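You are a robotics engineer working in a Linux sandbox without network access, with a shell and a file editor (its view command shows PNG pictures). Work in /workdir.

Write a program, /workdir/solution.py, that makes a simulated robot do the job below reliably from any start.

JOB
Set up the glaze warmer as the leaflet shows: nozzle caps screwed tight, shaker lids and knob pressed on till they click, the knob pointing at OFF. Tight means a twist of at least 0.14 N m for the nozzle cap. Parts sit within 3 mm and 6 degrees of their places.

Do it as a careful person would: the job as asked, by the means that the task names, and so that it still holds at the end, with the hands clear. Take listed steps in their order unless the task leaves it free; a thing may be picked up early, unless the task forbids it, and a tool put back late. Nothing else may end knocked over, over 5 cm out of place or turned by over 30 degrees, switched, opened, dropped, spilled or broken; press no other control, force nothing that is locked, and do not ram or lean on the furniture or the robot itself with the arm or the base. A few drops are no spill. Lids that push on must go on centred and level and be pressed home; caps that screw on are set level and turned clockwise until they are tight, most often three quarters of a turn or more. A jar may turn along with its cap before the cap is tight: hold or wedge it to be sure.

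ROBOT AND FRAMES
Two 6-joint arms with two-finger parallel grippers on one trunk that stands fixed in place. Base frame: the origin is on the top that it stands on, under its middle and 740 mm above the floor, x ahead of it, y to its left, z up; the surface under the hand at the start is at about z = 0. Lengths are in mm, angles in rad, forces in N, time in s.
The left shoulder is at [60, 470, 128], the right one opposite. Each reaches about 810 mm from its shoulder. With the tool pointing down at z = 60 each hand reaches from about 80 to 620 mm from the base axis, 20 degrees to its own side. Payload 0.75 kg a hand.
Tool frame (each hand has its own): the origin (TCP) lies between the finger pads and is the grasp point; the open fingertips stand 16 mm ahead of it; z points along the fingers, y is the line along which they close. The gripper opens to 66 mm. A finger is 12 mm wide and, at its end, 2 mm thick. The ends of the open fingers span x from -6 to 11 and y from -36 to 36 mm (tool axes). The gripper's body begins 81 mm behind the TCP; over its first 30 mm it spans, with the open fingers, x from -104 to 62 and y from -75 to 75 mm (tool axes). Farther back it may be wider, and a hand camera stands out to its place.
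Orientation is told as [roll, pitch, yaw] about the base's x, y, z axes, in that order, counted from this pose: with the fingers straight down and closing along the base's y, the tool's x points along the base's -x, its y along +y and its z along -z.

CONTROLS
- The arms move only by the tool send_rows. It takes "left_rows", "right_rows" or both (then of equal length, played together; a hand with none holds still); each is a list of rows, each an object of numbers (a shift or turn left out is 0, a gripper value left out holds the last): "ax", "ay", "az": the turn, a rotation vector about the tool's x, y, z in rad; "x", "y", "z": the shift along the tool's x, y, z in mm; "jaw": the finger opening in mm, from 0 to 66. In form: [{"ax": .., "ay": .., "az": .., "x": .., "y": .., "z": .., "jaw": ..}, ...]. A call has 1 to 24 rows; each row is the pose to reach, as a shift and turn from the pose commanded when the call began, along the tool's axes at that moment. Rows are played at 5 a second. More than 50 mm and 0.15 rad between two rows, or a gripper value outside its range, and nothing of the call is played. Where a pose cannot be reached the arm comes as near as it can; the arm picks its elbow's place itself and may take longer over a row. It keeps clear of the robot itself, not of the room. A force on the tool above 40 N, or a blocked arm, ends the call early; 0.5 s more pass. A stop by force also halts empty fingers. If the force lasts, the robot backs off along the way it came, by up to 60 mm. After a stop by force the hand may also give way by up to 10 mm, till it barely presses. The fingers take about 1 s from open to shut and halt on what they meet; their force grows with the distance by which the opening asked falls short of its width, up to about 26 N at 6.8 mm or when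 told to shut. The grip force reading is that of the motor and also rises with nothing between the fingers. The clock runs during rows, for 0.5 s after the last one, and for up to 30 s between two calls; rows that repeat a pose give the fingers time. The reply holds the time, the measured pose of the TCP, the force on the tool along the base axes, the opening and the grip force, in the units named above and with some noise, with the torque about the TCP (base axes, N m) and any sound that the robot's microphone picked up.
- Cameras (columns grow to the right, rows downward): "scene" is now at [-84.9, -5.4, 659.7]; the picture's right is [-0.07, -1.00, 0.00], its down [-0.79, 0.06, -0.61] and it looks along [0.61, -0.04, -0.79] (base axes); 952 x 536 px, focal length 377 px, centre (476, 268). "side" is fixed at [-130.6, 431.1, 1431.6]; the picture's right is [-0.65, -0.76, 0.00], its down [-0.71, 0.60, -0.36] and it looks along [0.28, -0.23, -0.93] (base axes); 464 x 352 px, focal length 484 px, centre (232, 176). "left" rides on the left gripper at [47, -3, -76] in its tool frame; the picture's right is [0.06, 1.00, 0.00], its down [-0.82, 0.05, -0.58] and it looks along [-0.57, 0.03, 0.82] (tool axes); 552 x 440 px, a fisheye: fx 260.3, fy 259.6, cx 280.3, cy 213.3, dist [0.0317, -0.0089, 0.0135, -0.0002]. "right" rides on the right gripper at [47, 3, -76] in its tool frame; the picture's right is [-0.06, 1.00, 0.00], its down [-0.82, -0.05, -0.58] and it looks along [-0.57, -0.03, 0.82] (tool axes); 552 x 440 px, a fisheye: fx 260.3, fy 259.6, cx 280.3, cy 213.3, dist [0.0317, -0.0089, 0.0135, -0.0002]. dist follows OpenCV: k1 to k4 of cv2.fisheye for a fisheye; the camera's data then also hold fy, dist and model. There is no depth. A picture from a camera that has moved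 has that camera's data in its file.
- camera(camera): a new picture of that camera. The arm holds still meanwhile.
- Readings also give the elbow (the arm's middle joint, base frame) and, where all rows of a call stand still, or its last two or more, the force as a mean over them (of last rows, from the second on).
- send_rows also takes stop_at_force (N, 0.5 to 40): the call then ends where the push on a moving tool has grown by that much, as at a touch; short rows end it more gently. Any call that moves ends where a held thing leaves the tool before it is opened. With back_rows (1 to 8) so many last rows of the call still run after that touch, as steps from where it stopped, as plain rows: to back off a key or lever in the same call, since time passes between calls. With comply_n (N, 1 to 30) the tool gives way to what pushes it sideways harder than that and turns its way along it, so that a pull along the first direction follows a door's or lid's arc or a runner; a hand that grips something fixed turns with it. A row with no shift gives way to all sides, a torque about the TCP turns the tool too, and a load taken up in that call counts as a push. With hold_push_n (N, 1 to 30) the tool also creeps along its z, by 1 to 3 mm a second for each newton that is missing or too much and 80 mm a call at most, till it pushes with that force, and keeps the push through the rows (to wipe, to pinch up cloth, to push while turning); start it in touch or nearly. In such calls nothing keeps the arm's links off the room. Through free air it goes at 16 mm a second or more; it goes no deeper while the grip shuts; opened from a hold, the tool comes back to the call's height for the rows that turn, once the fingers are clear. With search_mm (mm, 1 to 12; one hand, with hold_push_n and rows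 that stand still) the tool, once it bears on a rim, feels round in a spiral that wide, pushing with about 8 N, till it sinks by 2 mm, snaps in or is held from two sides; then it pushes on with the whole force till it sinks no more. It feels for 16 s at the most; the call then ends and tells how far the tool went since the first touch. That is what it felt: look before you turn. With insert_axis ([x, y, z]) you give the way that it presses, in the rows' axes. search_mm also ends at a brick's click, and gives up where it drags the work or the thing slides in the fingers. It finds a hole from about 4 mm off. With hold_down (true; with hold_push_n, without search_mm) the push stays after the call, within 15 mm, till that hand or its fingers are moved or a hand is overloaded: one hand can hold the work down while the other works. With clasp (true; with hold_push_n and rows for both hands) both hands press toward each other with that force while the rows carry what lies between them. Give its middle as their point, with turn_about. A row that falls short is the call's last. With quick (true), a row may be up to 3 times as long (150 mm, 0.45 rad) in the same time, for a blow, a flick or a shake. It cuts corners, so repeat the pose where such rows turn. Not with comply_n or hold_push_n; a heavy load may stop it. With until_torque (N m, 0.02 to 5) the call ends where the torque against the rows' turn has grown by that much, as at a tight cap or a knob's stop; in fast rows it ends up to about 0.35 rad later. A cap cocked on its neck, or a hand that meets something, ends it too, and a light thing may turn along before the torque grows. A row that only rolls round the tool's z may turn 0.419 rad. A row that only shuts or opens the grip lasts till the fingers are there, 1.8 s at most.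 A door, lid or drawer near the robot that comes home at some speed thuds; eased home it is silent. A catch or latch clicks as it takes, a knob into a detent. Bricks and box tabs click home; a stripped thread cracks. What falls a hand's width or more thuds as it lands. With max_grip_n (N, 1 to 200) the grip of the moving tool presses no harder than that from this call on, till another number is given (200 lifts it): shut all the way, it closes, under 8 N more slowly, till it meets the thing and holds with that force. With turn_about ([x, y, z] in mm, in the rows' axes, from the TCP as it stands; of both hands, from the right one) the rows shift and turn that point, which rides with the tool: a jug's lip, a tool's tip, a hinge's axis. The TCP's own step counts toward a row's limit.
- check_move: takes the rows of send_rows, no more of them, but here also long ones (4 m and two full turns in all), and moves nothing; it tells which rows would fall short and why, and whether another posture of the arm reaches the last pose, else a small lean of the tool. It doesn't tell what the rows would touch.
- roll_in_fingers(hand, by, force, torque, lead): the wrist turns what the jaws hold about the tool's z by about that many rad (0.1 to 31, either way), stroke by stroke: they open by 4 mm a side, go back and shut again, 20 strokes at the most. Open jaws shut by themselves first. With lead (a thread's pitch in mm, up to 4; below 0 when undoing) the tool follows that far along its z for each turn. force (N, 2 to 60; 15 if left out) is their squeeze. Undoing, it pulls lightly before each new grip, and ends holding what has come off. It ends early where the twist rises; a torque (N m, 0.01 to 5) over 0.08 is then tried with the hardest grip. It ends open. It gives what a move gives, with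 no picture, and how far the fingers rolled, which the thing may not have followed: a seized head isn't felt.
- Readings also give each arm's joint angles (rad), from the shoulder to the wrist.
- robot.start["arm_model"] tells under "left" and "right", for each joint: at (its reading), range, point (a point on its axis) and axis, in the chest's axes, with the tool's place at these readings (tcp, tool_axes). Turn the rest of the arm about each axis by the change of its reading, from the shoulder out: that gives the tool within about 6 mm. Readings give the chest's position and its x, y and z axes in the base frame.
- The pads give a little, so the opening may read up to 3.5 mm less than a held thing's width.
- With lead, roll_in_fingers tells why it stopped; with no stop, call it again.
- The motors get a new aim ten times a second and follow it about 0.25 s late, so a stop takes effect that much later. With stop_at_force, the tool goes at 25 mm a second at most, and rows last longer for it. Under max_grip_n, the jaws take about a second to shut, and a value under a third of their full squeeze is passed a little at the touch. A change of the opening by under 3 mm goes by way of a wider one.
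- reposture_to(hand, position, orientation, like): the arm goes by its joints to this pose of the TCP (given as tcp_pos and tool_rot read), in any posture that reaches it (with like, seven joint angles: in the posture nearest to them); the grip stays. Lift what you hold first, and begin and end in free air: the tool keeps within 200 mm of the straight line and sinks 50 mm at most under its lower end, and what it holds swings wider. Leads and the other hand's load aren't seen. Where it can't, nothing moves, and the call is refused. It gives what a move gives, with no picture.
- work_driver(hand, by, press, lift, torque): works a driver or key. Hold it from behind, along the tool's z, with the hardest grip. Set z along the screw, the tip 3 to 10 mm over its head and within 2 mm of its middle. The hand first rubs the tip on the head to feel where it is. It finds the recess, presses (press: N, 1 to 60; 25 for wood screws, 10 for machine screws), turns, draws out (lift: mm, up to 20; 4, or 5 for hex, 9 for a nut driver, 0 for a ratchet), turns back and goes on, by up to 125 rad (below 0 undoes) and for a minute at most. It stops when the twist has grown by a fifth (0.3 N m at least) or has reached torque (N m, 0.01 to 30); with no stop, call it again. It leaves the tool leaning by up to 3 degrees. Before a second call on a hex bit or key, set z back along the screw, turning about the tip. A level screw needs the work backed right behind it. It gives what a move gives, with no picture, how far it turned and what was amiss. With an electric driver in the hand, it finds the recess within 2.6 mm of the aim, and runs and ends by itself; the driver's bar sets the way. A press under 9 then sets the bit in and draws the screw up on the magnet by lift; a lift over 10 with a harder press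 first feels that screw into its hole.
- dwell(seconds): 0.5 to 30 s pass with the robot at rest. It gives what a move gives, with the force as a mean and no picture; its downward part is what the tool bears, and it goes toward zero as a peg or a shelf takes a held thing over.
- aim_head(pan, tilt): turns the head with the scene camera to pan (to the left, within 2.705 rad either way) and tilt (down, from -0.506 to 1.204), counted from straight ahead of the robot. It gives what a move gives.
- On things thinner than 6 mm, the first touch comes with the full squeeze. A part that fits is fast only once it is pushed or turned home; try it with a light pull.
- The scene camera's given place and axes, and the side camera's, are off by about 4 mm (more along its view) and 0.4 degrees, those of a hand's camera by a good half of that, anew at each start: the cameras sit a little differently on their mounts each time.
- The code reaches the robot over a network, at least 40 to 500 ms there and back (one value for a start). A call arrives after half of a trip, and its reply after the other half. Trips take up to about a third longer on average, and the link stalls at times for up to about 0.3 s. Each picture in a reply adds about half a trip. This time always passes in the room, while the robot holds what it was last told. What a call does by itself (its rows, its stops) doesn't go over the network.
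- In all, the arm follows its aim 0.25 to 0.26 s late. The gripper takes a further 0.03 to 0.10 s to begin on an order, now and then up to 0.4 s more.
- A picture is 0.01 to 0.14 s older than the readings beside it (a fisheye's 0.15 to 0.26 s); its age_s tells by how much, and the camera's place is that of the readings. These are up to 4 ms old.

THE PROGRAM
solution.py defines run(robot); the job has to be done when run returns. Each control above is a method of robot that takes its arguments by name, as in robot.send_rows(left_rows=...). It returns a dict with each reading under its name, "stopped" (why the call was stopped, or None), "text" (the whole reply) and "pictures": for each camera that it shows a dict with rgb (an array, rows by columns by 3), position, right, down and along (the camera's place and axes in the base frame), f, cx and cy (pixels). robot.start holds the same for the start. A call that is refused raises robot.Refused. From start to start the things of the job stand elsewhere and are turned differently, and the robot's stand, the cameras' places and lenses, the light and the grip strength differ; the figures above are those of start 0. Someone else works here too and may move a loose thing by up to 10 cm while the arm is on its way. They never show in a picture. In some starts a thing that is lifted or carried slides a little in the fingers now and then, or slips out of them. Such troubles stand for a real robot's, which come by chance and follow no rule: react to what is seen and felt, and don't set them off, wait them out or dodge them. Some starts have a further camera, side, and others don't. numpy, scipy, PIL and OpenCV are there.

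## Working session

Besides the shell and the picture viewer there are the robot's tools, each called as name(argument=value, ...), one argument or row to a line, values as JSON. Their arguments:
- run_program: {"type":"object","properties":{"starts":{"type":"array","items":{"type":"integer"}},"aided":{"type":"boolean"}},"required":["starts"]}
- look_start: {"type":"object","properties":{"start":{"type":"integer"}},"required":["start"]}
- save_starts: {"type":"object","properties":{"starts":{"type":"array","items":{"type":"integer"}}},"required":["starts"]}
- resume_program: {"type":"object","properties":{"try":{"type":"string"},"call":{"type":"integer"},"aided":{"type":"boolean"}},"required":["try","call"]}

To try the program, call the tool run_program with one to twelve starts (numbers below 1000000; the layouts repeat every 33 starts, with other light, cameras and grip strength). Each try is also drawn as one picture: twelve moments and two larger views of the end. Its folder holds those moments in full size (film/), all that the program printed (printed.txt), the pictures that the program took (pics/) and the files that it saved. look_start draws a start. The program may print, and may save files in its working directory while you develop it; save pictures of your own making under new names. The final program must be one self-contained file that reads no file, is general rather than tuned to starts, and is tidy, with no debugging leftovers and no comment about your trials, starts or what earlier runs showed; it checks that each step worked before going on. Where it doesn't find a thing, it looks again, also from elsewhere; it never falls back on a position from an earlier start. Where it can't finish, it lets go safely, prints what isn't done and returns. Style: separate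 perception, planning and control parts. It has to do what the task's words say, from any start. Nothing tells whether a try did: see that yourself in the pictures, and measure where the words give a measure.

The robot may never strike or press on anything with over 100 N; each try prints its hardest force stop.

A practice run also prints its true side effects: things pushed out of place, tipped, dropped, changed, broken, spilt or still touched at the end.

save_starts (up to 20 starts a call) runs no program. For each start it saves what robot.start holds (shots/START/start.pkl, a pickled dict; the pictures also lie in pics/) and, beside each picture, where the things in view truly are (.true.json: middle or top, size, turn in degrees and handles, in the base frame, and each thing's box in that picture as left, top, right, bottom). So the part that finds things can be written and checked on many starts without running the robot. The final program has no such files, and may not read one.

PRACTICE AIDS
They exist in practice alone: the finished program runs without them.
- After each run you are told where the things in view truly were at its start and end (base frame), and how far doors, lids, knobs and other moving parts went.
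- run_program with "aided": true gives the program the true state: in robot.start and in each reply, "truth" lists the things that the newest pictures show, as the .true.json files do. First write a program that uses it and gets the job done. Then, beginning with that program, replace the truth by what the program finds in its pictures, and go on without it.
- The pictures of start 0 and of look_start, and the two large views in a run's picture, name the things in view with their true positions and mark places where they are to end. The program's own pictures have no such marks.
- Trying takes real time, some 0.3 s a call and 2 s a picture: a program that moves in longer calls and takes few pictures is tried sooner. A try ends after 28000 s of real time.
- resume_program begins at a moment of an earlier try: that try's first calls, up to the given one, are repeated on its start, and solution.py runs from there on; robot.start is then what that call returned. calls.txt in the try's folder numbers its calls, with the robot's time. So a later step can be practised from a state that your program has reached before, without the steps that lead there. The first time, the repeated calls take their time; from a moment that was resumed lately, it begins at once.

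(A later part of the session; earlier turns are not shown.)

```bash
cd /workdir; cat src/g_plan.py
```

```text
# ======================================================================================
# Planning: clearance, grips, stop-overs and routes
# ======================================================================================

class Cloud:
    """Points on a moving shape, in clusters so that far ones can be skipped."""

    def __init__(self, points, count):
        seeds = farthest_apart(points, count)
        groups = [points[cdist(points, seeds).argmin(1) == k] for k in range(len(seeds))]
        self.points = np.array([np.resize(group, (max(map(len, groups)), 3)) for group in groups], np.float32)
        self.middles = (self.points.min(1) + self.points.max(1)) / 2
        self.radii = length(self.points - self.middles[:, None]).max(1)


@functools.cache
def finger_cloud(gap):
    tip, root = FINGER_SOLIDS
    points = np.r_[tip.corners, tip.points[tip.points[:, 2] > -36], farthest_apart(root.points, 30)] + Y * gap / 2
    return Cloud(np.r_[points, points * [1, -1, 1]], 12)


@functools.cache
def load_cloud(kind):
    return Cloud(kind.outside, 6)


GRIPPER_CLOUD = Cloud(np.vstack([box_points(box, 17) for box in GRIPPER_BOXES]), 24)
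FAR = 25.0


class Room:
    """Tells how far one arm and its load keep from everything else, up to FAR.  With `alone`, the other
    arm is taken to be parked."""

    def __init__(self, world, hand, without=(), alone=False):
        self.hand, other = hand, world.other(hand)
        posture = PARKED if alone else other.joints
        self.obstacles = [(world.warmer.pose, box) for box in ROOM_BOUNDS]
        self.obstacles += [(thing.pose, box) for thing in (world.warmer, world.leaflet, *world.standing())
                           if thing not in without for box in thing.kind.bounds]
        self.obstacles += [(other.tool_at(posture), (*box, 0)) for box in (*GRIPPER_BOXES, (-28, 28, -58, 58, -82, 16))]
        self.obstacles += [(pose(position=middle), (-radius, radius) * 3 + (radius,))
                           for middle, radius in zip(other.link_balls(posture)[8:], other.LINK_RADII[8:])]
        posts = sorted([*ROBOT_POSTS, MAST], key=lambda post: post[1] * hand.chain.shoulder[1])
        self.obstacles += [(np.eye(4), (x - r, x + r, y - r, y + r, 0, top, r)) for x, y, r, top in posts]
        self.own_foot = sum(post[1] * hand.chain.shoulder[1] > 0 for post in posts)

    def gaps(self, cloud, poses):
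        """The distance of a cloud from each obstacle (columns) for each pose (rows)."""
        result = np.full((len(poses), len(self.obstacles)), FAR)
        middles = carry(poses, cloud.middles)
        for column, (frame, box) in enumerate(self.obstacles):
            back = inverse(frame)
            rows, groups = np.nonzero(box_distance(carry(back, middles), box) < cloud.radii + FAR)
            if len(rows):
                points = carry((back @ poses[rows]).astype(np.float32), cloud.points[groups])
                np.minimum.at(result[:, column], rows, box_distance(points, np.float32(box)).min(1))
        return result

    def body_gap(self, tools, joints):
        """The least distance of the gripper's body and of the arm, for each pose."""
        balls = self.hand.link_balls(joints)
        links = [(box_distance(carry(inverse(frame), balls), box) - self.hand.LINK_RADII).min(1)
                 for frame, box in self.obstacles[:-self.own_foot]]
        return np.minimum(np.min(links, axis=0), self.gaps(GRIPPER_CLOUD, tools).min(1))

    def foot_gap(self, joints, opening):
        """How far the gripper is from being kept off the arm's own foot, in each posture and on its way up."""
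        chain = self.hand.chain
        balls, foot = (np.r_[half, half * [1, -1, 1, 1]]
                       for half in (np.r_[FINGER_BALLS + [0, opening / 2, 0, 0], BODY_BALLS], FOOT_BALLS))
        apart = (carry(chain.forward(joints), balls[:, :3]) - chain.shoulder * [1, 1, 0])[..., None, :] - foot[:, :3]
        return (length(np.maximum(apart, [-np.inf, -np.inf, 0])) - balls[:, 3:] - foot[:, 3]).min((-1, -2))

    def least_gap(self, joints, opening):
        """The least distance of the whole arm and its load, for each posture."""
        hand, tools = self.hand, self.hand.tool_at(joints)
        least = np.min([self.body_gap(tools, joints), self.foot_gap(joints, opening),
                        self.gaps(finger_cloud(round(opening)), tools).min(1)], axis=0)
        return np.minimum(least, self.gaps(load_cloud(hand.load.kind), tools @ hand.hold).min(1)) if hand.load else least


def within_reach(hand, tool, pivot=PINCH):
    """Joint angles for a tool pose; where it is out of reach, the tool leans outward about `pivot`."""
    point = carry(tool, pivot)
    sideways = unit(cross(point - hand.chain.shoulder, Z))
    leans = turn(np.outer(np.linspace(0, 1, 40) ** 1.6 * 1.2, sideways))
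    joints = hand.joints_for(pose(leans, point - leans @ point) @ tool)
    if abs(joints[0, 5]) > 2.5:
        joints[:, 5] = joints[0, 5] + wrapped(joints[:, 5] - joints[0, 5])
    slack = hand.chain.slack(joints * [1, 1, 1, 1, 1, 0])
    return np.clip(joints[np.minimum(slack, 0).argmax()], hand.chain.LOW, hand.chain.HIGH)


def straight(hand, start, end, pivot=PINCH):
    """Postures that take the tool from one pose to another, with `pivot` on a straight line."""
    start, end = (tool @ pose(position=pivot) for tool in (start, end))
    twist = twist_between(start, end)
    count = int(max(length(twist[3:]) / 12, length(twist[:3]) / 0.15)) + 1
    path = np.array([within_reach(hand, twisted(start, twist * k / count) @ pose(position=-pivot), pivot)
                     for k in range(count + 1)])
    path[:, 5] = np.clip(np.unwrap(path[:, 5]), hand.chain.LOW[5], hand.chain.HIGH[5])
    return path


def finely(path, step=0.04):
    return np.vstack([path[:1]] + [np.linspace(a, b, int(abs((b - a) * [1, 1, 1, 0.6, 0.6, 0.3]).max() / step) + 2)[1:]
                                   for a, b in zip(path, path[1:])])


PARKED = np.array([0.0, -0.45, 1.55, 0.0, 1.75, 0.0])
# Shoulder, elbow, forearm roll and wrist pitch for swinging the arm round: held high, and drawn in.
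RAISED, TUCKED = [-0.1, 1.2, 0, 1.85], [-0.75, 1.9, 0, 1.75]


def swung(shape, start, end):
    """Postures between two others in which the arm swings round in this shape."""
    return [np.r_[joints[0], shape, (start[5] + end[5]) / 2] for joints in (start, end)]


def aside(waist, start, end):
    """Postures between two others that swing the arm aside and turn the wrist there."""
    return [np.r_[waist, joints[1:]] for joints in (start, end)]


DETOURS = [lambda start, end: [], *(functools.partial(swung, shape) for shape in (RAISED, TUCKED)),
           *(functools.partial(aside, waist) for waist in (0.2, 0.6))]


def route(world, hand, goal, opening):
    """A path of postures to the goal that keeps as low as is safe, or None if all would hit something."""
    room, ends = Room(world, hand), np.array([hand.joints, goal])
    tools, best, least_lack = hand.tool_at(ends), None, np.inf
    at_ends = np.maximum(room.least_gap(ends, opening), [-np.inf, 0])
    rises = [straight(hand, tool, shifted(tool, Z * max(340 - tool[2, 3], 1))) for tool in tools]
    for rise, end in zip(rises, ends):
        rise[:, 5] = np.clip(rise[:, 5] - rise[0, 5] + end[5], hand.chain.LOW[5], hand.chain.HIGH[5])
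        rise[0] = end
    for detour, height in itertools.product(DETOURS, range(min(int(tools[:, 2, 3].min()), 340), 370, 30)):
        up, down = (rise[:1 + max(int((height - tool[2, 3]) / 12), 0)] for rise, tool in zip(rises, tools))
        path = finely(np.array([*up, *detour(up[-1], down[-1]), *down[::-1]]))
        places, gaps = hand.chain.forward(path)[:, :3, 3], room.least_gap(path, opening)
        wanted = np.min([gap - 3 + 0.3 * np.maximum(length(places - place) - 10, 0)
                         for gap, place in zip(at_ends, places[[0, -1]])], axis=0)
        lack = (np.minimum(wanted, 20) - gaps).max()
        if lack < least_lack - 1 and (gaps > np.minimum(wanted - 5, 2)).all():
            best, least_lack = path, lack
        if least_lack <= 0:
            break
    return best


def viewpoint(world, hand, target, distance):
    """A free posture in which a hand's camera has the target well above the fingertips, or None."""
    room, offset = Room(world, hand), (target - hand.chain.shoulder) * [1, 1, 0]
    sight = hand.mount[:3, 3] + distance * unit([-0.2, 0, 1])
    for lean in np.clip((length(offset) - 200) / 448, -0.3, 0.3) + np.array([0, -0.2, 0.2, -0.4, -0.6]):
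        rotation = about(2, heading(offset)) @ about(1, -lean) @ DOWN
        joints = within_reach(hand, pose(rotation, target - rotation @ sight), sight)
        wrist = hand.chain.links(joints)[2][-1]
        if (wrist - hand.chain.shoulder) @ unit(offset) > 70 and room.least_gap(joints[None], FULL_GAP)[0] > 20:
            return joints
    return None


def stand_off(room, tool, distance):
    """The tool's pose drawn back along its fingers, by `distance` or as far as there is room."""
    poses = tool @ pose(position=np.outer([1, 0.75, 0.5], -distance * Z))
    joints = np.array([within_reach(room.hand, drawn) for drawn in poses])
    return poses[np.minimum(room.body_gap(room.hand.tool_at(joints), joints), 10).argmax()]


def best_opening(room, tool, width):
    """How wide the fingers had best open round a part, between its neighbours."""
    joints = within_reach(room.hand, tool)

    def cost(gap):
        return crowding(room.gaps(finger_cloud(round(gap)), tool[None]), 8, np.inf).sum() \
            + 3 * crowding(room.foot_gap(joints, gap), 16, np.inf) - 0.1 * gap

    return min((min(width + extra, FULL_GAP) for extra in (22, 16, 12, 9)), key=cost)


def turning(hand, tool, centre, angle, sink=0.0):
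    """Postures that turn the tool clockwise about the upright through `centre`, by `angle` or as far as
    the joints go, and the angle that they cover."""
    shares = np.linspace(0, 1, int(abs(angle) / 0.08) + 2)
    path = hand.joints_for(np.array([shifted(turned_about(tool, -angle * share * Z, centre), -sink * share * Z)
                                     for share in shares]))
    path[:, 5] = np.unwrap(np.r_[hand.joints[5], path[:, 5]])[1:]
    slack = hand.chain.slack(path)
    count = np.argmax(np.r_[slack < min(slack[0], 0.03) - 0.01, True])
    return np.clip(path[:count], hand.chain.LOW, hand.chain.HIGH), angle * shares[count - 1]


def screwing_grip(world, cap):
    """The hand, and its grip on a seated cap, that turn the cap farthest in one stroke."""
    options = []
    for hand in world.hands:
        room = Room(world, hand, without=[cap], alone=True)
        for grip in grips(*CAP_GRIP, (0,), (0, 4, 8, 12, 18)):
            tools = pose(about(2, -0.1 * np.arange(126)), cap.pose[:3, 3]) @ grip.pose
            joints = hand.joints_for(tools, 1)
            free = (hand.chain.slack(joints) > 0.12) & (room.least_gap(joints, grip.width + 14) > 2)
            blocked = np.flatnonzero(np.r_[True, ~free, True])
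            first, count = blocked[np.diff(blocked).argmax()], np.diff(blocked).max() - 1
            if count:
                merit = 0.1 * count + 2 * joints[first, 2] + 6 * tilt_of(grip.pose)
                options.append((merit, hand, Grip(inverse(cap.pose) @ tools[first], grip.width, 0)))
    return max(options, key=lambda option: option[0], default=(0, None, None))[1:]


@dataclass(eq=False)
class Stop:
    """A pose at which a part is taken or left.  It is let go in the pose `arrival` if that differs,
    and comes straight down over the last `depth`.  Fingers that come at it with a `cant` tip it
    square to their pads as they shut."""
    pose: np.ndarray
    arrival: np.ndarray = None
    depth: float = 6.0
    cost: float = 0.0
    strictness: float = 1.0
    cant: float = 0.0

    def tools(self, grip_poses, taking):
        canted = turned_about(np.eye(4), self.cant * X, PINCH)
        return (self.pose if taking or self.arrival is None else self.arrival) @ grip_poses @ canted


@dataclass(eq=False)
class Transfer:
    """One hand takes a part with a grip and leaves it at `stop`, with the tool at `release`."""
    hand: Hand
    grip: Grip
    stop: Stop
    release: np.ndarray
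    cost: float


class Planner:
    """Finds the cheapest way of getting a part to its seat, if need be by setting it down on the way
    to stand it up or to pass it to the other hand."""
    STOP_COST = 5.0

    def __init__(self, world, part, whim=0.0):
        """With `whim`, the grips' costs are blurred by up to so much, so that another plan gets its turn."""
        self.world, self.part, self.kind = world, part, part.kind
        holders = [hand for hand in world.hands if hand.load is part]
        choices = [Grip(inverse(hand.hold), hand.gap + 1.5, 0) for hand in holders] or self.kind.grips
        self.rooms = [Room(world, hand, without=[part], alone=True) for hand in holders or world.hands]
        self.grips = self.kind.spins[:, None] @ np.array([grip.pose for grip in choices])
        self.widths, costs = np.array([(grip.width, grip.cost) for grip in choices]).T
        self.penalties = costs / 2 + whim * RANDOM.random(self.grips.shape[:2])

    def grip_costs(self, room, stops, taking):
        """The cost of each grip at each stop, indexed by stop, spin and grip."""
        hand = room.hand
        tools = np.array([stop.tools(self.grips, taking) for stop in stops])
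        costs = np.full(tools.shape[:3], np.inf)
        index = np.array(np.nonzero((tools[..., 2, 2] < -0.45) & (abs(tools[..., 2, 1]) < 0.55)))
        index = index[:, hand.chain.slack(hand.chain.solve(tools[tuple(index)])) > -0.4]
        tools = tools[tuple(index)]
        if not len(tools):
            return costs
        depth = np.array([stop.depth for stop in stops])[index[0]]
        joints, above = hand.joints_for(tools, 1), hand.joints_for(shifted(tools, np.outer(depth + 4, Z)), 1)
        slack = np.minimum(hand.chain.slack(joints), hand.chain.slack(above))
        keep = (slack > 0.02) & (abs(joints[:, 5]) < 2.7)
        index, tools, joints, slack = index[:, keep], tools[keep], joints[keep], slack[keep]
        strictness = np.array([stop.strictness for stop in stops])[index[0]]
        lean, stretch = np.arccos(-tools[:, 2, 2].clip(-1, 1)), np.maximum(1.1 - joints[:, 2], 0)
        total = strictness * ((lean / 0.6) ** 2 + 3 * stretch ** 2) + (tools[:, 2, 1] / 0.25) ** 2 \
            + 4 * np.maximum(1 - slack / 0.35, 0) ** 2 + 0.05 * joints[:, 5] ** 2 + 0.3 * joints[:, 3] ** 2
        total += crowding(room.body_gap(tools, joints) - 2, 14)
        for width in np.unique(self.widths):
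            same = np.flatnonzero((self.widths[index[2]] == width) & np.isfinite(total))
            opening = round(min(width + 9, FULL_GAP))
            total[same] += crowding(room.gaps(finger_cloud(opening), tools[same]), 8, 5).sum(1) \
                + 3 * crowding(room.foot_gap(joints[same], opening), 16, 3)
        costs[tuple(index)] = total
        return costs + self.penalties

    def spots(self, count):
        """Level places with room all round, spread over the table, with a cost for each."""
        places = lattice(np.arange(110, 520, 20), np.arange(-520, 521, 20), [0])
        rim = (self.kind.radius * 0.6 + 14) * about(2, np.arange(8) * np.pi / 4)[:, 0]
        ground = self.world.ground(places[:, None] + rim)
        places[:, 2] = ground[:, 0]
        places = places[(np.ptp(ground, axis=1) == 0) & (ground[:, 0] <= BOARD_TOP)]
        free = np.min([box_distance(carry(inverse(frame), places * [1, 1, 0] + 15 * Z), box)
                       for frame, box in self.rooms[0].obstacles if frame is not self.world.warmer.pose or box[5] > BOARD_TOP], axis=0)
        free -= self.kind.radius * 0.6
        spots = []
        while len(spots) < count and free.max() > 22:
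            best = (np.minimum(free, 60) - 0.04 * abs(places[:, 1])).argmax()
            spots.append((places[best], 3 * max(1 - free[best] / 60, 0)))
            free[length(places - places[best]) < 75] = -1e3
        return spots

    def stopovers(self, thorough):
        """Poses in which the part can be set down on the way: upright, and if `thorough` also lying."""
        kind, stops = self.kind, []
        for place, cost in self.spots(14):
            for rest in kind.rests[:2 if thorough and not kind.squat else 1]:
                turns = 8 if rest[2, 2] < 0.99 else max(12 // kind.folds, 1)
                for rotation in about(2, np.arange(turns) * np.pi / (4 if rest[2, 2] < 0.99 else 6)) @ rest:
                    stops.append(Stop(self.world.lowered(kind, pose(rotation, place - rotation @ kind.centre)), cost=cost))
            if thorough and kind.squat:
                for upright, axis in itertools.product(stops[-turns::2], about(2, np.arange(6) * np.pi / 3)[:, 0]):
                    arrival = self.world.lowered(kind, turned_about(upright.pose, axis * 35 * DEG, place))
                    stops.append(Stop(upright.pose, arrival, cost=cost + 2))
        return self._fitting(stops)

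    def _fitting(self, stops):
        """Those stops at which the whole part is over level ground and clear of other things."""
        poses = np.reshape([stop.pose for stop in stops], (-1, 4, 4))
        outline = carry(poses, self.kind.centre + 1.1 * (self.kind.outside - self.kind.centre))
        clear = self.rooms[0].gaps(load_cloud(self.kind), shifted(poses, 12 * Z)).min(1) > 10
        return list(itertools.compress(stops, clear & (np.ptp(self.world.ground(outline), axis=1) == 0)))

    def transfer(self, goal):
        """The first transfer of the best sequence, or None if there is none."""
        best, starts = None, [Stop(squared(self.part), cost=60 * cant ** 2, cant=cant) for cant in (0, 0.25, -0.25, 0.42, -0.42)]
        for depth in range(3):
            if best is None or best.cost > depth * self.STOP_COST + 3:
                stops = self.stopovers(thorough=depth > 1) if depth else []
                best = self._cheapest(starts, stops, goal) or best
        return best

    def onward(self, goal=None):
        """The transfer for a part that is already held: to the goal if that is easy, else to the table."""
        transfer = goal and self._easiest([goal])
        if transfer and transfer.cost < 3 * self.STOP_COST:
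            return transfer
        hanging = about(2, np.arange(4) * np.pi / 2) @ DOWN @ self.rooms[0].hand.hold[:3, :3]
        stops = self.stopovers(thorough=True)
        stops += self._fitting([Stop(self.world.lowered(self.kind, pose(rotation, place - rotation @ self.kind.centre)), cost=cost + 20)
                                for place, cost in self.spots(14) for rotation in hanging])
        return self._easiest(stops) or transfer

    def _easiest(self, stops):
        costs = self.grip_costs(self.rooms[0], stops, False)[..., 0] + [[stop.cost] for stop in stops]
        if not np.isfinite(costs.min()):
            return None
        target, spin = np.unravel_index(costs.argmin(), costs.shape)
        left = stops[target].tools(self.grips[spin, 0], False)
        return Transfer(self.rooms[0].hand, Grip(self.grips[0, 0], self.widths[0], 0), stops[target], left, costs.min())

    def _cheapest(self, starts, stopovers, goal):
        ends, count = [*stopovers, goal], len(starts)
        taking = np.array([self.grip_costs(room, starts + stopovers, True) for room in self.rooms])
        leaving = np.array([self.grip_costs(room, ends, False) for room in self.rooms])
        legs = taking.min(2)[:, :, None] + leaving.min(2)[:, None]
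        tolls = np.array([stop.cost + self.STOP_COST for stop in stopovers] + [0])
        onward = np.r_[np.full(len(stopovers), np.inf), 0]
        for _ in range(2):
            onward[:-1] = (legs[:, count:].min((0, 3)) + tolls + onward).min(1)
        totals = legs[:, :count] + (tolls + onward + [[start.cost] for start in starts])[..., None]
        if not np.isfinite(totals.min()):
            return None
        side, start, end, grip = np.unravel_index(totals.argmin(), totals.shape)
        taken = starts[start].tools(self.grips[taking[side, start, :, grip].argmin(), grip], True)
        left = ends[end].tools(self.grips[leaving[side, end, :, grip].argmin(), grip], False)
        #D if start: note(' cant', self.kind.name, starts[start].cant)
        return Transfer(self.world.hands[side], Grip(inverse(self.part.pose) @ taken, self.widths[grip], 0), ends[end], left, totals.min())


def crowding(gaps, comfortable, brush=0.0):
    """The cost of coming so close; an overlap by up to `brush` just nudges a thing aside."""
    return np.where(gaps > -brush, 4 * np.maximum(1 - gaps / comfortable, 0) ** 2 + 3 * np.maximum(-gaps, 0), np.inf)


def squared(part):
    """A part's pose; a round one is spun about its axis till its y axis is level."""
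    return part.pose @ pose(about(2, heading(-part.pose[2]))) if part.kind.folds == ROUND else part.pose


# ======================================================================================
# Planning: the leaflet's steps
# ======================================================================================

@dataclass(eq=False)
class Gate:
    """An opening that a part's foot meets `height` above its seat and is tried into by `stroke`.  A long
    part is slanted `along` and `across` itself so that one edge or corner goes in first; it is pushed
    against the walls and then levelled.  If its middle is `guided` already, it is turned instead of
    shifted across."""
    height: float
    stroke: float
    along: float = 0.0
    across: float = 0.0
    guided: bool = False

    def way_in(self, kind, seated, shoulder):
        """The part's poses from just above the opening into it."""
        slants, halves = np.array([self.along, self.across]), kind.bounds[0, [1, 3]]
        sides = np.sign(slants) * np.sign((shoulder - seated[:3, 3]) @ seated[:3, :2])

        def at(shares, up, outward):
            """The pose with these shares of the slants, and the lowest corner so far up and outward."""
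            slopes, shift = slants * shares, sides * outward
            yaw = self.guided * sides[0] * shift[1] / halves[0]
            return seated @ pose(about(2, yaw) @ turn(cross(Z, np.r_[sides * slopes, 0])),
                                 (shift[0], 0 if self.guided else shift[1], self.height + slopes @ halves + up))

        if not slants.any():
            return [at(0, 6, 0), at(0, -self.stroke, 0)]
        dip = -1.3 * (slants * halves)[slants > 0].min()
        way = [at(1, 6, -3), at(1, dip, -3), at(1, dip, 1.5)]
        if self.along:
            return way + [at((1, 0), dip, (2, 1)), at(0, -self.stroke, (1.5, 0))]
        return way + [at(0, -self.stroke, 1)]


@dataclass(eq=False)
class Seat:
    """Where a part belongs: at `offset` in its host's frame.  `part` is the one that has been seen to
    sit there; it is `fast` once it has clicked or is tight.  A cap has been `turned` and has `sunk` so far."""
    label: str
    kind: Kind
    host: Thing
    offset: np.ndarray
    gates: list
    part: Thing = None
    fast: bool = False
    turned: float = 0.0
    sunk: float = 0.0
    tries: int = 0

    @property
    def done(self):
        return self.part is not None and (self.fast or self.kind not in (CAP, *PRESSED))

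    @property
    def depth(self):
        return self.gates[0].height

    @property
    def pose(self):
        entry = self.host.pose @ shifted(self.offset, self.depth * Z)
        return pose(about(2, heading(entry[:3, 0])), entry[:3, 3] - self.depth * Z)

    @property
    def home(self):
        return shifted(self.pose, -self.sunk * Z)

    def stop(self):
        return Stop(self.pose, depth=self.depth, strictness=1 if self.kind is THERMOMETER else 4)

    def nearest(self, place):
        return nearest_spin(self.kind, self.pose, place)

    def foot_heights(self, place):
        """How far the points round the part's foot lie above their places."""
        return carry(place, self.kind.shell[self.kind.shell[:, 2] < 0.5])[:, 2] - self.pose[2, 3]

    def is_past(self, gate, place):
        """Whether the part's foot is well inside a gate."""
        miss = twist_between(self.nearest(place), place)
        return length(miss[:3]) < 25 * DEG and length(miss[3:5]) < 9 \
            and self.foot_heights(place).max() < gate.height - 0.4 * gate.stroke


def seats_of(world):
    """The seats in the leaflet's order."""
    part = {thing.kind: thing for thing in world.parts}
    warmer, plate = world.warmer, part[PLATE]
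    return [
        Seat("water insert", INSERT, warmer, pose(about(2, -np.pi / 2), (42.1, 0, 34)), [Gate(58, 15, 0.06, 0.17)]),
        Seat("well plate", PLATE, part[INSERT], pose(position=52 * Z), [Gate(34, 12, 0, 0.22), Gate(8.6, 9, 0.055, 0.12, True)]),
        Seat("thermometer", THERMOMETER, plate, pose(position=(88.7, 0, -38)), [Gate(42, 9)]),
        *[Seat(kind.name, kind, plate, pose(position=(x, 0, -48)), [Gate(52, 8)]) for kind, x in zip(BOTTLES, WELLS)],
        *[Seat(f"cap of the {kind.name}", CAP, part[kind], pose(position=111 * Z), [Gate(7, 7)]) for kind in BOTTLES],
        *[Seat(kind.name, kind, warmer, pose(position=ring), [Gate(11, 7)]) for kind, ring in zip(SHAKERS, RINGS)],
        *[Seat(f"lid of the {kind.name}", LID, part[kind], pose(position=52 * Z), [Gate(8, 7)]) for kind in SHAKERS],
        Seat("heat knob", KNOB, warmer, pose(about(2, np.pi), SHAFT + 2 * Z), [Gate(10, 7)])]
```

```bash
cd /workdir; cat src/f_eyes.py src/h_control.py
```

```text
# ======================================================================================
# Perception: taking pictures and keeping the world up to date
# ======================================================================================

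SEARCH_ORDER = [[INSERT], [PLATE], BOTTLES, SHAKERS, [LID, CAP], [KNOB], [THERMOMETER]]
STANDARDS = (0.6, 0.55, 0.47)
# How far a load may be from where it was gripped, about the pinch: if it sits firm, and if it slides.
FIRM = spread([0.8 * DEG, 0.7 * DEG, 0.25 * DEG], [0.6, 0.3, 0.6])
SLIDE = spread([2 * DEG, 10 * DEG, 0.5 * DEG], [4, 0.5, 5])


def snug(kind):
    """How far a part may be from the middle of its seat when it sits in it."""
    return spread([0.3 / kind.radius, 0.3 / kind.radius, 2 / kind.radius], [0.8, 0.8, 0.6 if kind.squat else 0.2])


def blot(picture, points, margin):
    """Marks the convex shape round some points as unusable in a picture."""
    if (((points - picture.eye) @ picture.pose[:3, 2]) > 1).all() or picture.lens is not None:
        mask = np.zeros(picture.valid.shape, np.uint8)
        outline = cv2.convexHull(np.clip(picture.project(points), -3000, 3000).astype(np.int32))
        cv2.fillConvexPoly(mask, outline, 1)
        cv2.polylines(mask, [outline], True, 1, 2 * margin + 1)
        picture.valid &= mask == 0


def blot_arm(picture, hand, own):
    """Marks what an arm hides as unusable; `own` tells that the picture is from its own camera."""
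    tool = picture.pose @ inverse(hand.mount) if own else hand.tool
    ahead = own or unit(tool[:3, 3] - picture.eye) @ picture.pose[:3, 2] > 0.2
    for side, piece in itertools.product((-1, 1), FINGER_SOLIDS if ahead else ()):
        points = np.r_[piece.corners, piece.points]
        blot(picture, carry(tool, (points + Y * hand.gap / 2) * [1, side, 1]), 4 if own else 10)
    for box in GRIPPER_BOXES if ahead and not own else ():
        blot(picture, carry(tool, box_points(box, 200)), 10)
    mask = np.zeros(picture.valid.shape, np.uint8)
    mask[GRIPPER_ROW:] = own
    for middle, radius in zip(hand.link_balls(hand.joints)[:12 if own else None], hand.LINK_RADII):
        if unit(middle - picture.eye) @ picture.pose[:3, 2] > 0.3:
            outline = picture.project(middle + radius * unit(box_points((-1, 1) * 3, 1)))
            cv2.fillConvexPoly(mask, cv2.convexHull(np.clip(outline, -3000, 3000).astype(np.int32)), 1)
    picture.valid &= mask == 0


def calibrate_mount(hand, pictures):
    """Finds where a hand's camera truly sits from the dark outlines of the fingers.  `pictures` are
    pairs of a picture and the gap between the fingers."""
    shares = np.linspace(0, 1, 8)[:, None, None]
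    lines = (FINGER_LINES[:, 0] + shares * (FINGER_LINES[:, 1] - FINGER_LINES[:, 0])).reshape(-1, 3)
    along = np.tile(unit(FINGER_LINES[:, 1] - FINGER_LINES[:, 0]), (len(shares), 1))
    deviations = np.repeat([0.22 * DEG, 2.0], 3)

    def traced(error, shift=0.0):
        back = inverse(twisted(hand.told_mount, error * deviations))
        return np.array([[picture.project(carry(picture.pose @ back, (lines + shift * along + Y * gap / 2) * [1, side, 1]))
                          for side in (-1, 1)] for picture, gap in pictures])

    error = np.zeros(6)
    for reach in (18, 10, 5, 3):
        pixels = traced(error)
        outward = unit(traced(error, 0.1) - pixels)[..., ::-1] * [[[1, -1]], [[-1, 1]]]
        steps = np.arange(-reach, reach + 0.1, 0.25)
        grey = np.array([sample(picture.contrast[..., 0].copy(), rows.reshape(-1, len(steps), 2)) - 30 for (picture, _), rows
                         in zip(pictures, pixels[..., None, :] + steps[:, None] * outward[..., None, :])])
        rise = ((grey[..., 14:] - grey[..., 8:-6]) * (grey[..., :-14] < 70)).reshape(pixels.shape[:-1] + (-1,))
        edges = pixels + steps[11:-3][rise.argmax(-1)][..., None] * outward
        outward *= (rise.max(-1) > 15)[..., None]
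        error = least_squares(lambda guess: np.r_[((traced(guess) - edges) * outward).sum(-1).ravel(), 0.7 * guess],
                              error, loss="soft_l1", f_scale=0.7, max_nfev=15).x
    hand.mount = twisted(hand.told_mount, error * deviations)


class Eyes:
    """Takes pictures and keeps the world in step with them."""

    def __init__(self, call, world):
        self.call, self.world = call, world

    def _take(self, camera):
        return Picture(self.call("camera", camera=camera)["pictures"][camera])

    def _in_view(self, picture, things, share=0.3):
        return [thing for thing in things
                if picture.shows(picture.project(carry(thing.pose, thing.kind.outside))).mean() > share]

    def overview(self):
        """A picture from the head, aligned with the warmer; None if the warmer isn't found.  If the
        warmer has been moved, the parts in it go along and the others have to be sought again."""
        world, picture = self.world, self._take("scene")
        told, before, known = picture.pose, world.warmer.pose, world.warmer.known
        for hand in world.hands:
            blot_arm(picture, hand, own=False)
        if known:
            fit([(picture, world.warmer)], [picture], world.scenery(), (4, 2.5, 1.5, 1))
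            if Contour(picture, world.warmer, world.scenery()).support() > 0.5:
                return picture
        picture.pose, picture.doubt = told, CAMERA_DOUBT
        if not find_warmer(world, picture):
            world.warmer.pose, world.warmer.known = before, known
            return None
        for part in world.standing():
            part.pose, part.known = world.warmer.pose @ inverse(before) @ part.pose, part.seated
        return picture

    def confirm(self, hand, part):
        """Whether a part is seen to sit where it has been seated.  If it isn't, it is sought round there."""
        place, part.doubt = part.pose, snug(part.kind)
        picture, scenery = self.look(hand, [part]), self.world.scenery()
        settled = part.pose, part.doubt
        part.doubt = spread(5 * DEG, 4)
        fit([(picture, part)], [part], scenery, (5, 3, 2, 1.3, 1))
        loose, miss = self._support(picture, part, scenery), twist_between(nearest_spin(part.kind, place, part.pose), part.pose)
        #D note(' confirm %.2f %.2f' % (part.support, loose), twist_between(place, settled[0])/UN, miss/UN)
        if part.support < 0.5 or loose > part.support + 0.12 and (length(miss[:3]) > 4 * DEG or length(miss[3:]) > 3.5):
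            part.seated, part.known = False, loose > 0.6
            self.search([picture], [part], part.centre, 130)
        else:
            part.pose, part.doubt = settled
        return part.seated

    def look(self, hand, focus=()):
        """A picture from a hand.  It corrects the hand's pose, its load's, and those of the `focus` things.
        If little is where it should be, a second picture is taken and the hand is trusted less."""
        for leeway in (1, 2.5):
            picture = self._take(hand.name)
            if hand.mount is hand.told_mount:
                calibrate_mount(hand, [(picture, hand.gap)])
            picture.pose = hand.tool @ hand.mount
            for arm in self.world.hands:
                blot_arm(picture, arm, own=arm is hand)
            if hand.load:
                self._follow_load(hand, picture)
            missed = self._follow_hand(hand, picture, focus, leeway)
            if missed is not None:
                break
        for part in self.world.standing():
            if part in missed and not part.seated:
                part.known = False
                self.search([picture], [part], part.centre, 130)
                #D note('   MISSED', part.kind.name, 'refound' if part.known else 'lost', part.centre, 'focus' if part in focus else '')
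                part.known |= part not in focus
            if part in focus and part.kind.folds == 1 and not part.seated:
                self._try_reversed(picture, part)
        return picture

    def _try_reversed(self, picture, part):
        """Turns a nearly symmetric part end for end if it fits the picture better that way."""
        scenery, straight_on = self.world.scenery(), (part.pose, part.doubt)
        support = self._support(picture, part, scenery)
        part.pose, part.doubt = part.pose @ pose(about(2, np.pi)), part.doubt + spread([0, 0, 3 * DEG], [1.5, 1.5, 0])
        fit([(picture, part)], [part], scenery, (3, 2, 1.3, 1))
        #D note('   reversed', part.kind.name, '%.2f %.2f' % (support, self._support(picture, part, scenery)))
        if not self._support(picture, part, scenery) > support + 0.02:
            part.pose, part.doubt = straight_on

    def _follow_load(self, hand, picture):
        """Fits the load where it was gripped; if it fits clearly better elsewhere, it has slid."""
        tool, load, scenery = hand.tool, hand.load, self.world.scenery()
        axes = block_diag(tool[:3, :3], tool[:3, :3])

        def doubt_at(point, doubt):
            arm = lever(point - carry(tool, PINCH)) @ axes
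            return arm @ doubt @ arm.T

        def fitted(start, doubt, blurs):
            load.pose, load.doubt = start, doubt_at(start[:3, 3], doubt)
            fit([(picture, load)], [load], scenery, blurs)
            return Contour(picture, load, scenery).support(), inverse(tool) @ load.pose

        load.pose = expected = tool @ hand.seized
        twist = best_twist(picture, [load], scenery, doubt_at(picture.eye, SLIDE))
        slid = [fitted(start, SLIDE / 3, (4, 2.5, 1.5, 1))
                for start in (expected, picture.pose @ inverse(twisted(picture.pose, twist)) @ expected)]
        load.support, hand.hold = fitted(tool @ hand.seized, FIRM, (2.5, 1.5, 1))
        if max(support for support, _ in slid) < 0.6 > load.support:
            slid += [fitted(turned_about(expected, angle * DEG * tool[:3, 1], carry(tool, PINCH)), SLIDE / 2, (7, 4, 2.5, 1.5, 1))
                     for angle in (-80, -60, -45, -30, -15, 15, 30, 45, 60, 80)]
        support, hold = max(slid, key=lambda result: result[0])
        #D note('   load %.2f' % load.support, twist_between(hand.seized, hand.hold)/UN, '%.2f' % support, twist_between(hand.seized, hold)/UN)
        margin = min(0.05 + 0.25 * length(twist_between(hand.seized, hold)[:3]), 0.13) if support > 0.66 else 0.2
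        if support > load.support + margin:
            hand.take_hold(load, hold)
            load.support, hand.hold = support, hold
        load.pose = tool @ hand.hold
        for box in load.kind.bounds:
            points = np.vstack([solid.points for solid in load.solids])
            blot(picture, carry(load.pose, points[box_distance(points, box) < 0.5]), 3)

    def _follow_hand(self, hand, picture, focus, leeway):
        """Fits the camera to the warmer and the nearest parts, and returns those that aren't there.
        Without extra `leeway` for the hand's pose, a poor fit is dropped and None is returned."""
        world, told, scenery = self.world, picture.pose, self.world.scenery()
        before = hand.drift.at(hand.joints), leeway ** 2 * (2 * hand.drift.doubt(hand.joints) + spread(0.1 * DEG, 0.5 * leeway))
        arm = lever(picture.eye - hand.tool[:3, 3])
        doubt = arm @ before[1] @ arm.T
        # Little but glare shows of the insert once it sits in the warmer.
        plain = [part for part in world.standing() if part in focus or not (part.seated and part.kind is INSERT)]
        marks = sorted(self._in_view(picture, plain, 0.15),
                       key=lambda part: (part not in focus, length(part.centre - picture.eye)))[:7]
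        priors = {part: (part.pose, part.doubt + (spread(0.1 * DEG, 0.12) if part.seated else spread([0, 0, DEG], [1, 1, 0])))
                  for part in marks}
        start = twisted(told, best_twist(picture, [world.warmer, *marks], scenery, doubt + spread(0, 1)))
        while True:
            picture.pose, picture.doubt = start, doubt
            fit([(picture, thing) for thing in (world.warmer, *marks)], [picture, *self._reset(marks, priors)],
                scenery, (3.5, 2, 1.3, 1), means={picture: told})
            for thing in (world.warmer, *marks):
                thing.support = self._support(picture, thing, scenery)
            #D note('   look', hand.name[0], twist_between(told, picture.pose)/UN, 'sd', np.sqrt(np.diag(picture.doubt))/UN, ' '.join(f'{p.kind.name[:4]}{p.support:.2f}' for p in (world.warmer, *marks)), 'AGAIN' if leeway > 1 else '')
            if leeway == 1 and np.nansum([thing.support - 0.55 for thing in (world.warmer, *marks)]) < 0:
                self._reset(marks, priors)
                return None
            absent = [part for part in marks if part.support < (0.56 if part in focus and not part.seated else 0.4)]
            if not absent:
                break
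            marks = [part for part in marks if part not in self._reset(absent, priors)]
        back = np.linalg.inv(arm)
        after = twist_between(hand.chain.forward(hand.joints), picture.pose @ inverse(hand.mount)), back @ picture.doubt @ back.T
        if not world.warmer.support < 0.4:
            hand.drift.learn(hand.joints, before, after)
        return [part for part in (*self._in_view(picture, priors, 0.6), *focus) if part not in marks]

    @staticmethod
    def _reset(parts, priors):
        for part in parts:
            part.pose, part.doubt = priors[part]
        return parts

    @staticmethod
    def _support(picture, thing, scenery):
        """The share of a thing's contour that lies on edges; NaN if too little of it is in view."""
        contour = Contour(picture, thing, scenery)
        return contour.support(1.5) if contour.extent.sum() > (400 if thing.kind is WARMER else 60) else np.nan

    def search(self, pictures, parts, near=(0, 0, 0), within=np.inf):
        """Looks for missing parts in pictures: the large and plain ones first, and ever less strictly."""
        world = self.world
        bodies = world.scenery() + [Body([TABLE_TOP], world.warmer.pose)]
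        search = Search(world, [Evidence(picture, bodies) for picture in pictures])
        for standard, group in itertools.product(STANDARDS, SEARCH_ORDER):
            search.find([part for part in parts if part.kind in group], standard, near, within)
        return search


# ======================================================================================
# Control: moving an arm
# ======================================================================================

class Setback(Exception):
    """Something didn't go as planned; the step is taken up again from what can be seen."""


class Friction:
    """How far each joint's command has to lead for the joint to move: a sag under the arm's weight,
    plus or minus a dead zone.  A Kalman filter per joint follows how both differ from the usual."""
    WIDTHS = np.array([3, 17, 7, 5.5, 5, 5.5]) * 1e-3

    def __init__(self):
        self.state = np.zeros((6, 2))
        self.covariance = np.tile(np.diag([0.3, 0.2]) ** 2, (6, 1, 1))

    def lead(self, joints, directions):
        outward = np.sin(joints[1] + Chain.CRANK)
        sag = np.array([0, -13 - 19 * outward, -5, 0, -1, 0]) * 1e-3 + self.WIDTHS * self.state[:, 0]
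        return sag + directions * self.WIDTHS * ([1, 0.76 + 0.41 * outward, 1, 1, 1, 1] + self.state[:, 1])

    def forget(self, share):
        self.covariance += share * np.diag([0.25, 0.08]) ** 2

    def observe(self, joints, directions, command):
        """Learns from where the joints came to rest; a direction of 0 stands for one that is unknown."""
        surplus = command - joints - self.lead(joints, directions)
        # A nearly straight arm may bend its elbow otherwise than asked, with the tool just where it should be.
        surplus -= surplus[2] / (1 + (joints[2] / 1.15) ** 6) * np.array([0, -0.5, 1, 0, -0.5, 0])
        surplus = np.clip(surplus / self.WIDTHS, -0.7, 0.7)
        for joint in np.flatnonzero(directions):
            row = np.array([1, directions[joint]])
            gain = self.covariance[joint] @ row / (row @ self.covariance[joint] @ row + 0.13 ** 2)
            self.state[joint] = np.clip(self.state[joint] + gain * surplus[joint], [-3, -0.6], [3, 0.8])
            self.covariance[joint] -= np.outer(gain, row @ self.covariance[joint])


class Arm:
    """Drives one hand along paths of joint angles, making up for the friction of its joints."""
    STIFFNESS = np.array([43, 250, 240, 10.4, 37, 10.4])     # N m per rad
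    ROW_FIELDS = ("x", "y", "z", "ax", "ay", "az", "jaw")

    def __init__(self, drives, hand):
        self.drives, self.hand, self.chain = drives, hand, hand.chain
        self.friction = Friction()
        self.command, self.anchored = hand.joints.copy(), False

    def anchor(self):
        """Rows count from the pose last commanded; this makes that pose known again without moving the arm."""
        command = self.hand.joints + self.friction.lead(self.hand.joints, 0)
        tool = self.chain.forward(command)
        with contextlib.suppress(Setback):
            self.drives.call("reposture_to", hand=self.hand.name, position=tool[:3, 3].tolist(),
                             orientation=Rotation.from_matrix(tool[:3, :3] @ DOWN).as_euler("xyz").tolist(),
                             like=np.insert(command, 2, 0).tolist())
            self.command, self.anchored = command, True

    def send(self, commands, jaw=None, **options):
        """Plays joint commands as rows, with further rows between those that lie too far apart."""
        rows = [self.command]
        for command in np.clip(commands, self.chain.LOW - 0.03, self.chain.HIGH + 0.02):
            step = twist_between(self.chain.forward(rows[-1]), self.chain.forward(command))
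            count = int(max(length(step[3:]) / 48.5, length(step[:3]) / 0.146)) + 1
            rows += list(np.linspace(rows[-1], command, count + 1)[1:])
        for batch in np.array_split(np.array(rows[1:]), (len(rows) + 22) // 24):
            moves = inverse(self.chain.forward(self.command)) @ self.chain.forward(batch)
            values = [np.r_[move[:3, 3], turn_vector(move[:3, :3]), [] if jaw is None else [jaw]] for move in moves]
            named = [dict(zip(self.ROW_FIELDS, row.tolist())) for row in values]
            self.drives.call("send_rows", **{f"{self.hand.name}_rows": named}, **options)
            self.command = batch[-1]

    def _paced(self, path, speed):
        """Postures along a path, one for each row: gently away, at `speed` mm a row, and gently in."""
        path = finely(np.vstack(path), 0.01)
        tools = self.chain.forward(path)
        twists = np.array([twist_between(a, b) for a, b in zip(tools, tools[1:])])
        steps = np.maximum(length(twists[:, 3:]), 310 * length(twists[:, :3])) + 1e-6
        covered = np.cumsum(steps) - steps / 2
        times = np.r_[0, np.cumsum(steps / np.minimum(speed, 6 + 0.8 * np.minimum(covered, steps.sum() - covered)))]
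        rows = np.linspace(0, times[-1], int(np.ceil(times[-1])) + 1)
        return np.array([np.interp(rows, times, angles) for angles in path.T]).T

    def _leading(self, postures):
        """The commands under which the joints pass through these postures, and the way that each joint
        last turns (0 where it turns too little to tell)."""
        commands, last, run = [self.command], postures[0], np.zeros(6)
        for posture in postures[1:]:
            step = np.where(abs(posture - last) > 0.0005, posture - last, 0)
            commands.append(np.where(step, posture + self.friction.lead(posture, np.sign(step)), commands[-1]))
            last, run = last + step, np.where(step * run < 0, step, run + step)
        return commands[1:], np.sign(run) * (abs(run) > 0.004)

    def _follow(self, postures, free, **options):
        commands, directions = self._leading(postures)
        self.send(commands + commands[-1:], **options)
        self.friction.forget(0.05 + min(2 * length((postures[-1] - postures[0])[1:5]), 1))
        #D note('  mv', self.hand.name[0], len(postures), 'dq', (postures[-1]-postures[0])*1e3, 'miss', (self.hand.joints-postures[-1])*1e3, 'lead', (self.command-self.hand.joints)*1e3, ''.join('-0+'[int(d)+1] for d in directions), 'free' if free else 'touch', 'F%.0f' % length(np.array(DEV.last[self.hand.name+'_force'])))
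        if free:
            self.friction.observe(self.hand.joints, directions, self.command)
            self.anchored &= abs(self.hand.joints - postures[-1]).max() < 0.04

    def move(self, *legs, speed=44, free=True, **options):
        """Follows paths of postures, with a halt after each.  In `free` air the friction is learnt from
        how the joints end."""
        if not self.anchored:
            self.anchor()
        starts = [self.hand.joints] + [leg[-1] for leg in legs]
        self._follow(np.vstack([self._paced(path, speed) for path in zip(starts, legs)]), free, **options)

    def run_up(self, start, goal):
        """Comes to a posture with every joint in motion, which ends more exactly than a small step would."""
        if not self.anchored:
            self.anchor()
        start = goal - np.where(goal < start, -1, 1) * np.maximum(abs(goal - start), 0.005)
        self._follow([*self._paced([self.hand.joints, start], 14), start, goal], free=True)

    def press(self, joints, force):
        """Bears down in this posture on what the tool touches, with this force in N."""
        rates = self.chain.jacobian(joints, carry(self.chain.forward(joints), PINCH))[5] / 1000
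        leads = -force * rates / self.STIFFNESS
        self.send([joints + leads + self.friction.lead(joints, np.clip(leads / 0.003, -1, 1))] * 2)

    def grip(self, gap, force=200):
        self.send([self.command] * 2, gap, max_grip_n=force)
        self.friction.forget(1)


class Drives:
    """Passes calls on to the robot and keeps the hands' readings up to date.  `clicks` counts the parts
    that were heard to snap on, less those that popped off."""

    def __init__(self, robot, world):
        self.robot, self.clicks = robot, 0
        self.arms = {hand: Arm(self, hand) for hand in world.hands}

    def call(self, name, **arguments):
        try:
            reply = getattr(self.robot, name)(**arguments)
        except self.robot.Refused as refusal:
            reply = {"stopped": f"refused: {refusal}"}
        sounds = str(reply.get("heard"))
        self.clicks += sounds.count("snap") + sounds.count("click") - sounds.count("pop")
        trouble = reply["stopped"] or "out of reach" in reply["text"] and "a pose was out of reach"
        for hand, arm in self.arms.items():
            if f"{hand.name}_tcp_pos" in reply:
                hand.read(reply)
            if trouble:
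                arm.command, arm.anchored = hand.joints.copy(), False
        if trouble:
            raise Setback(trouble)
        return reply
```

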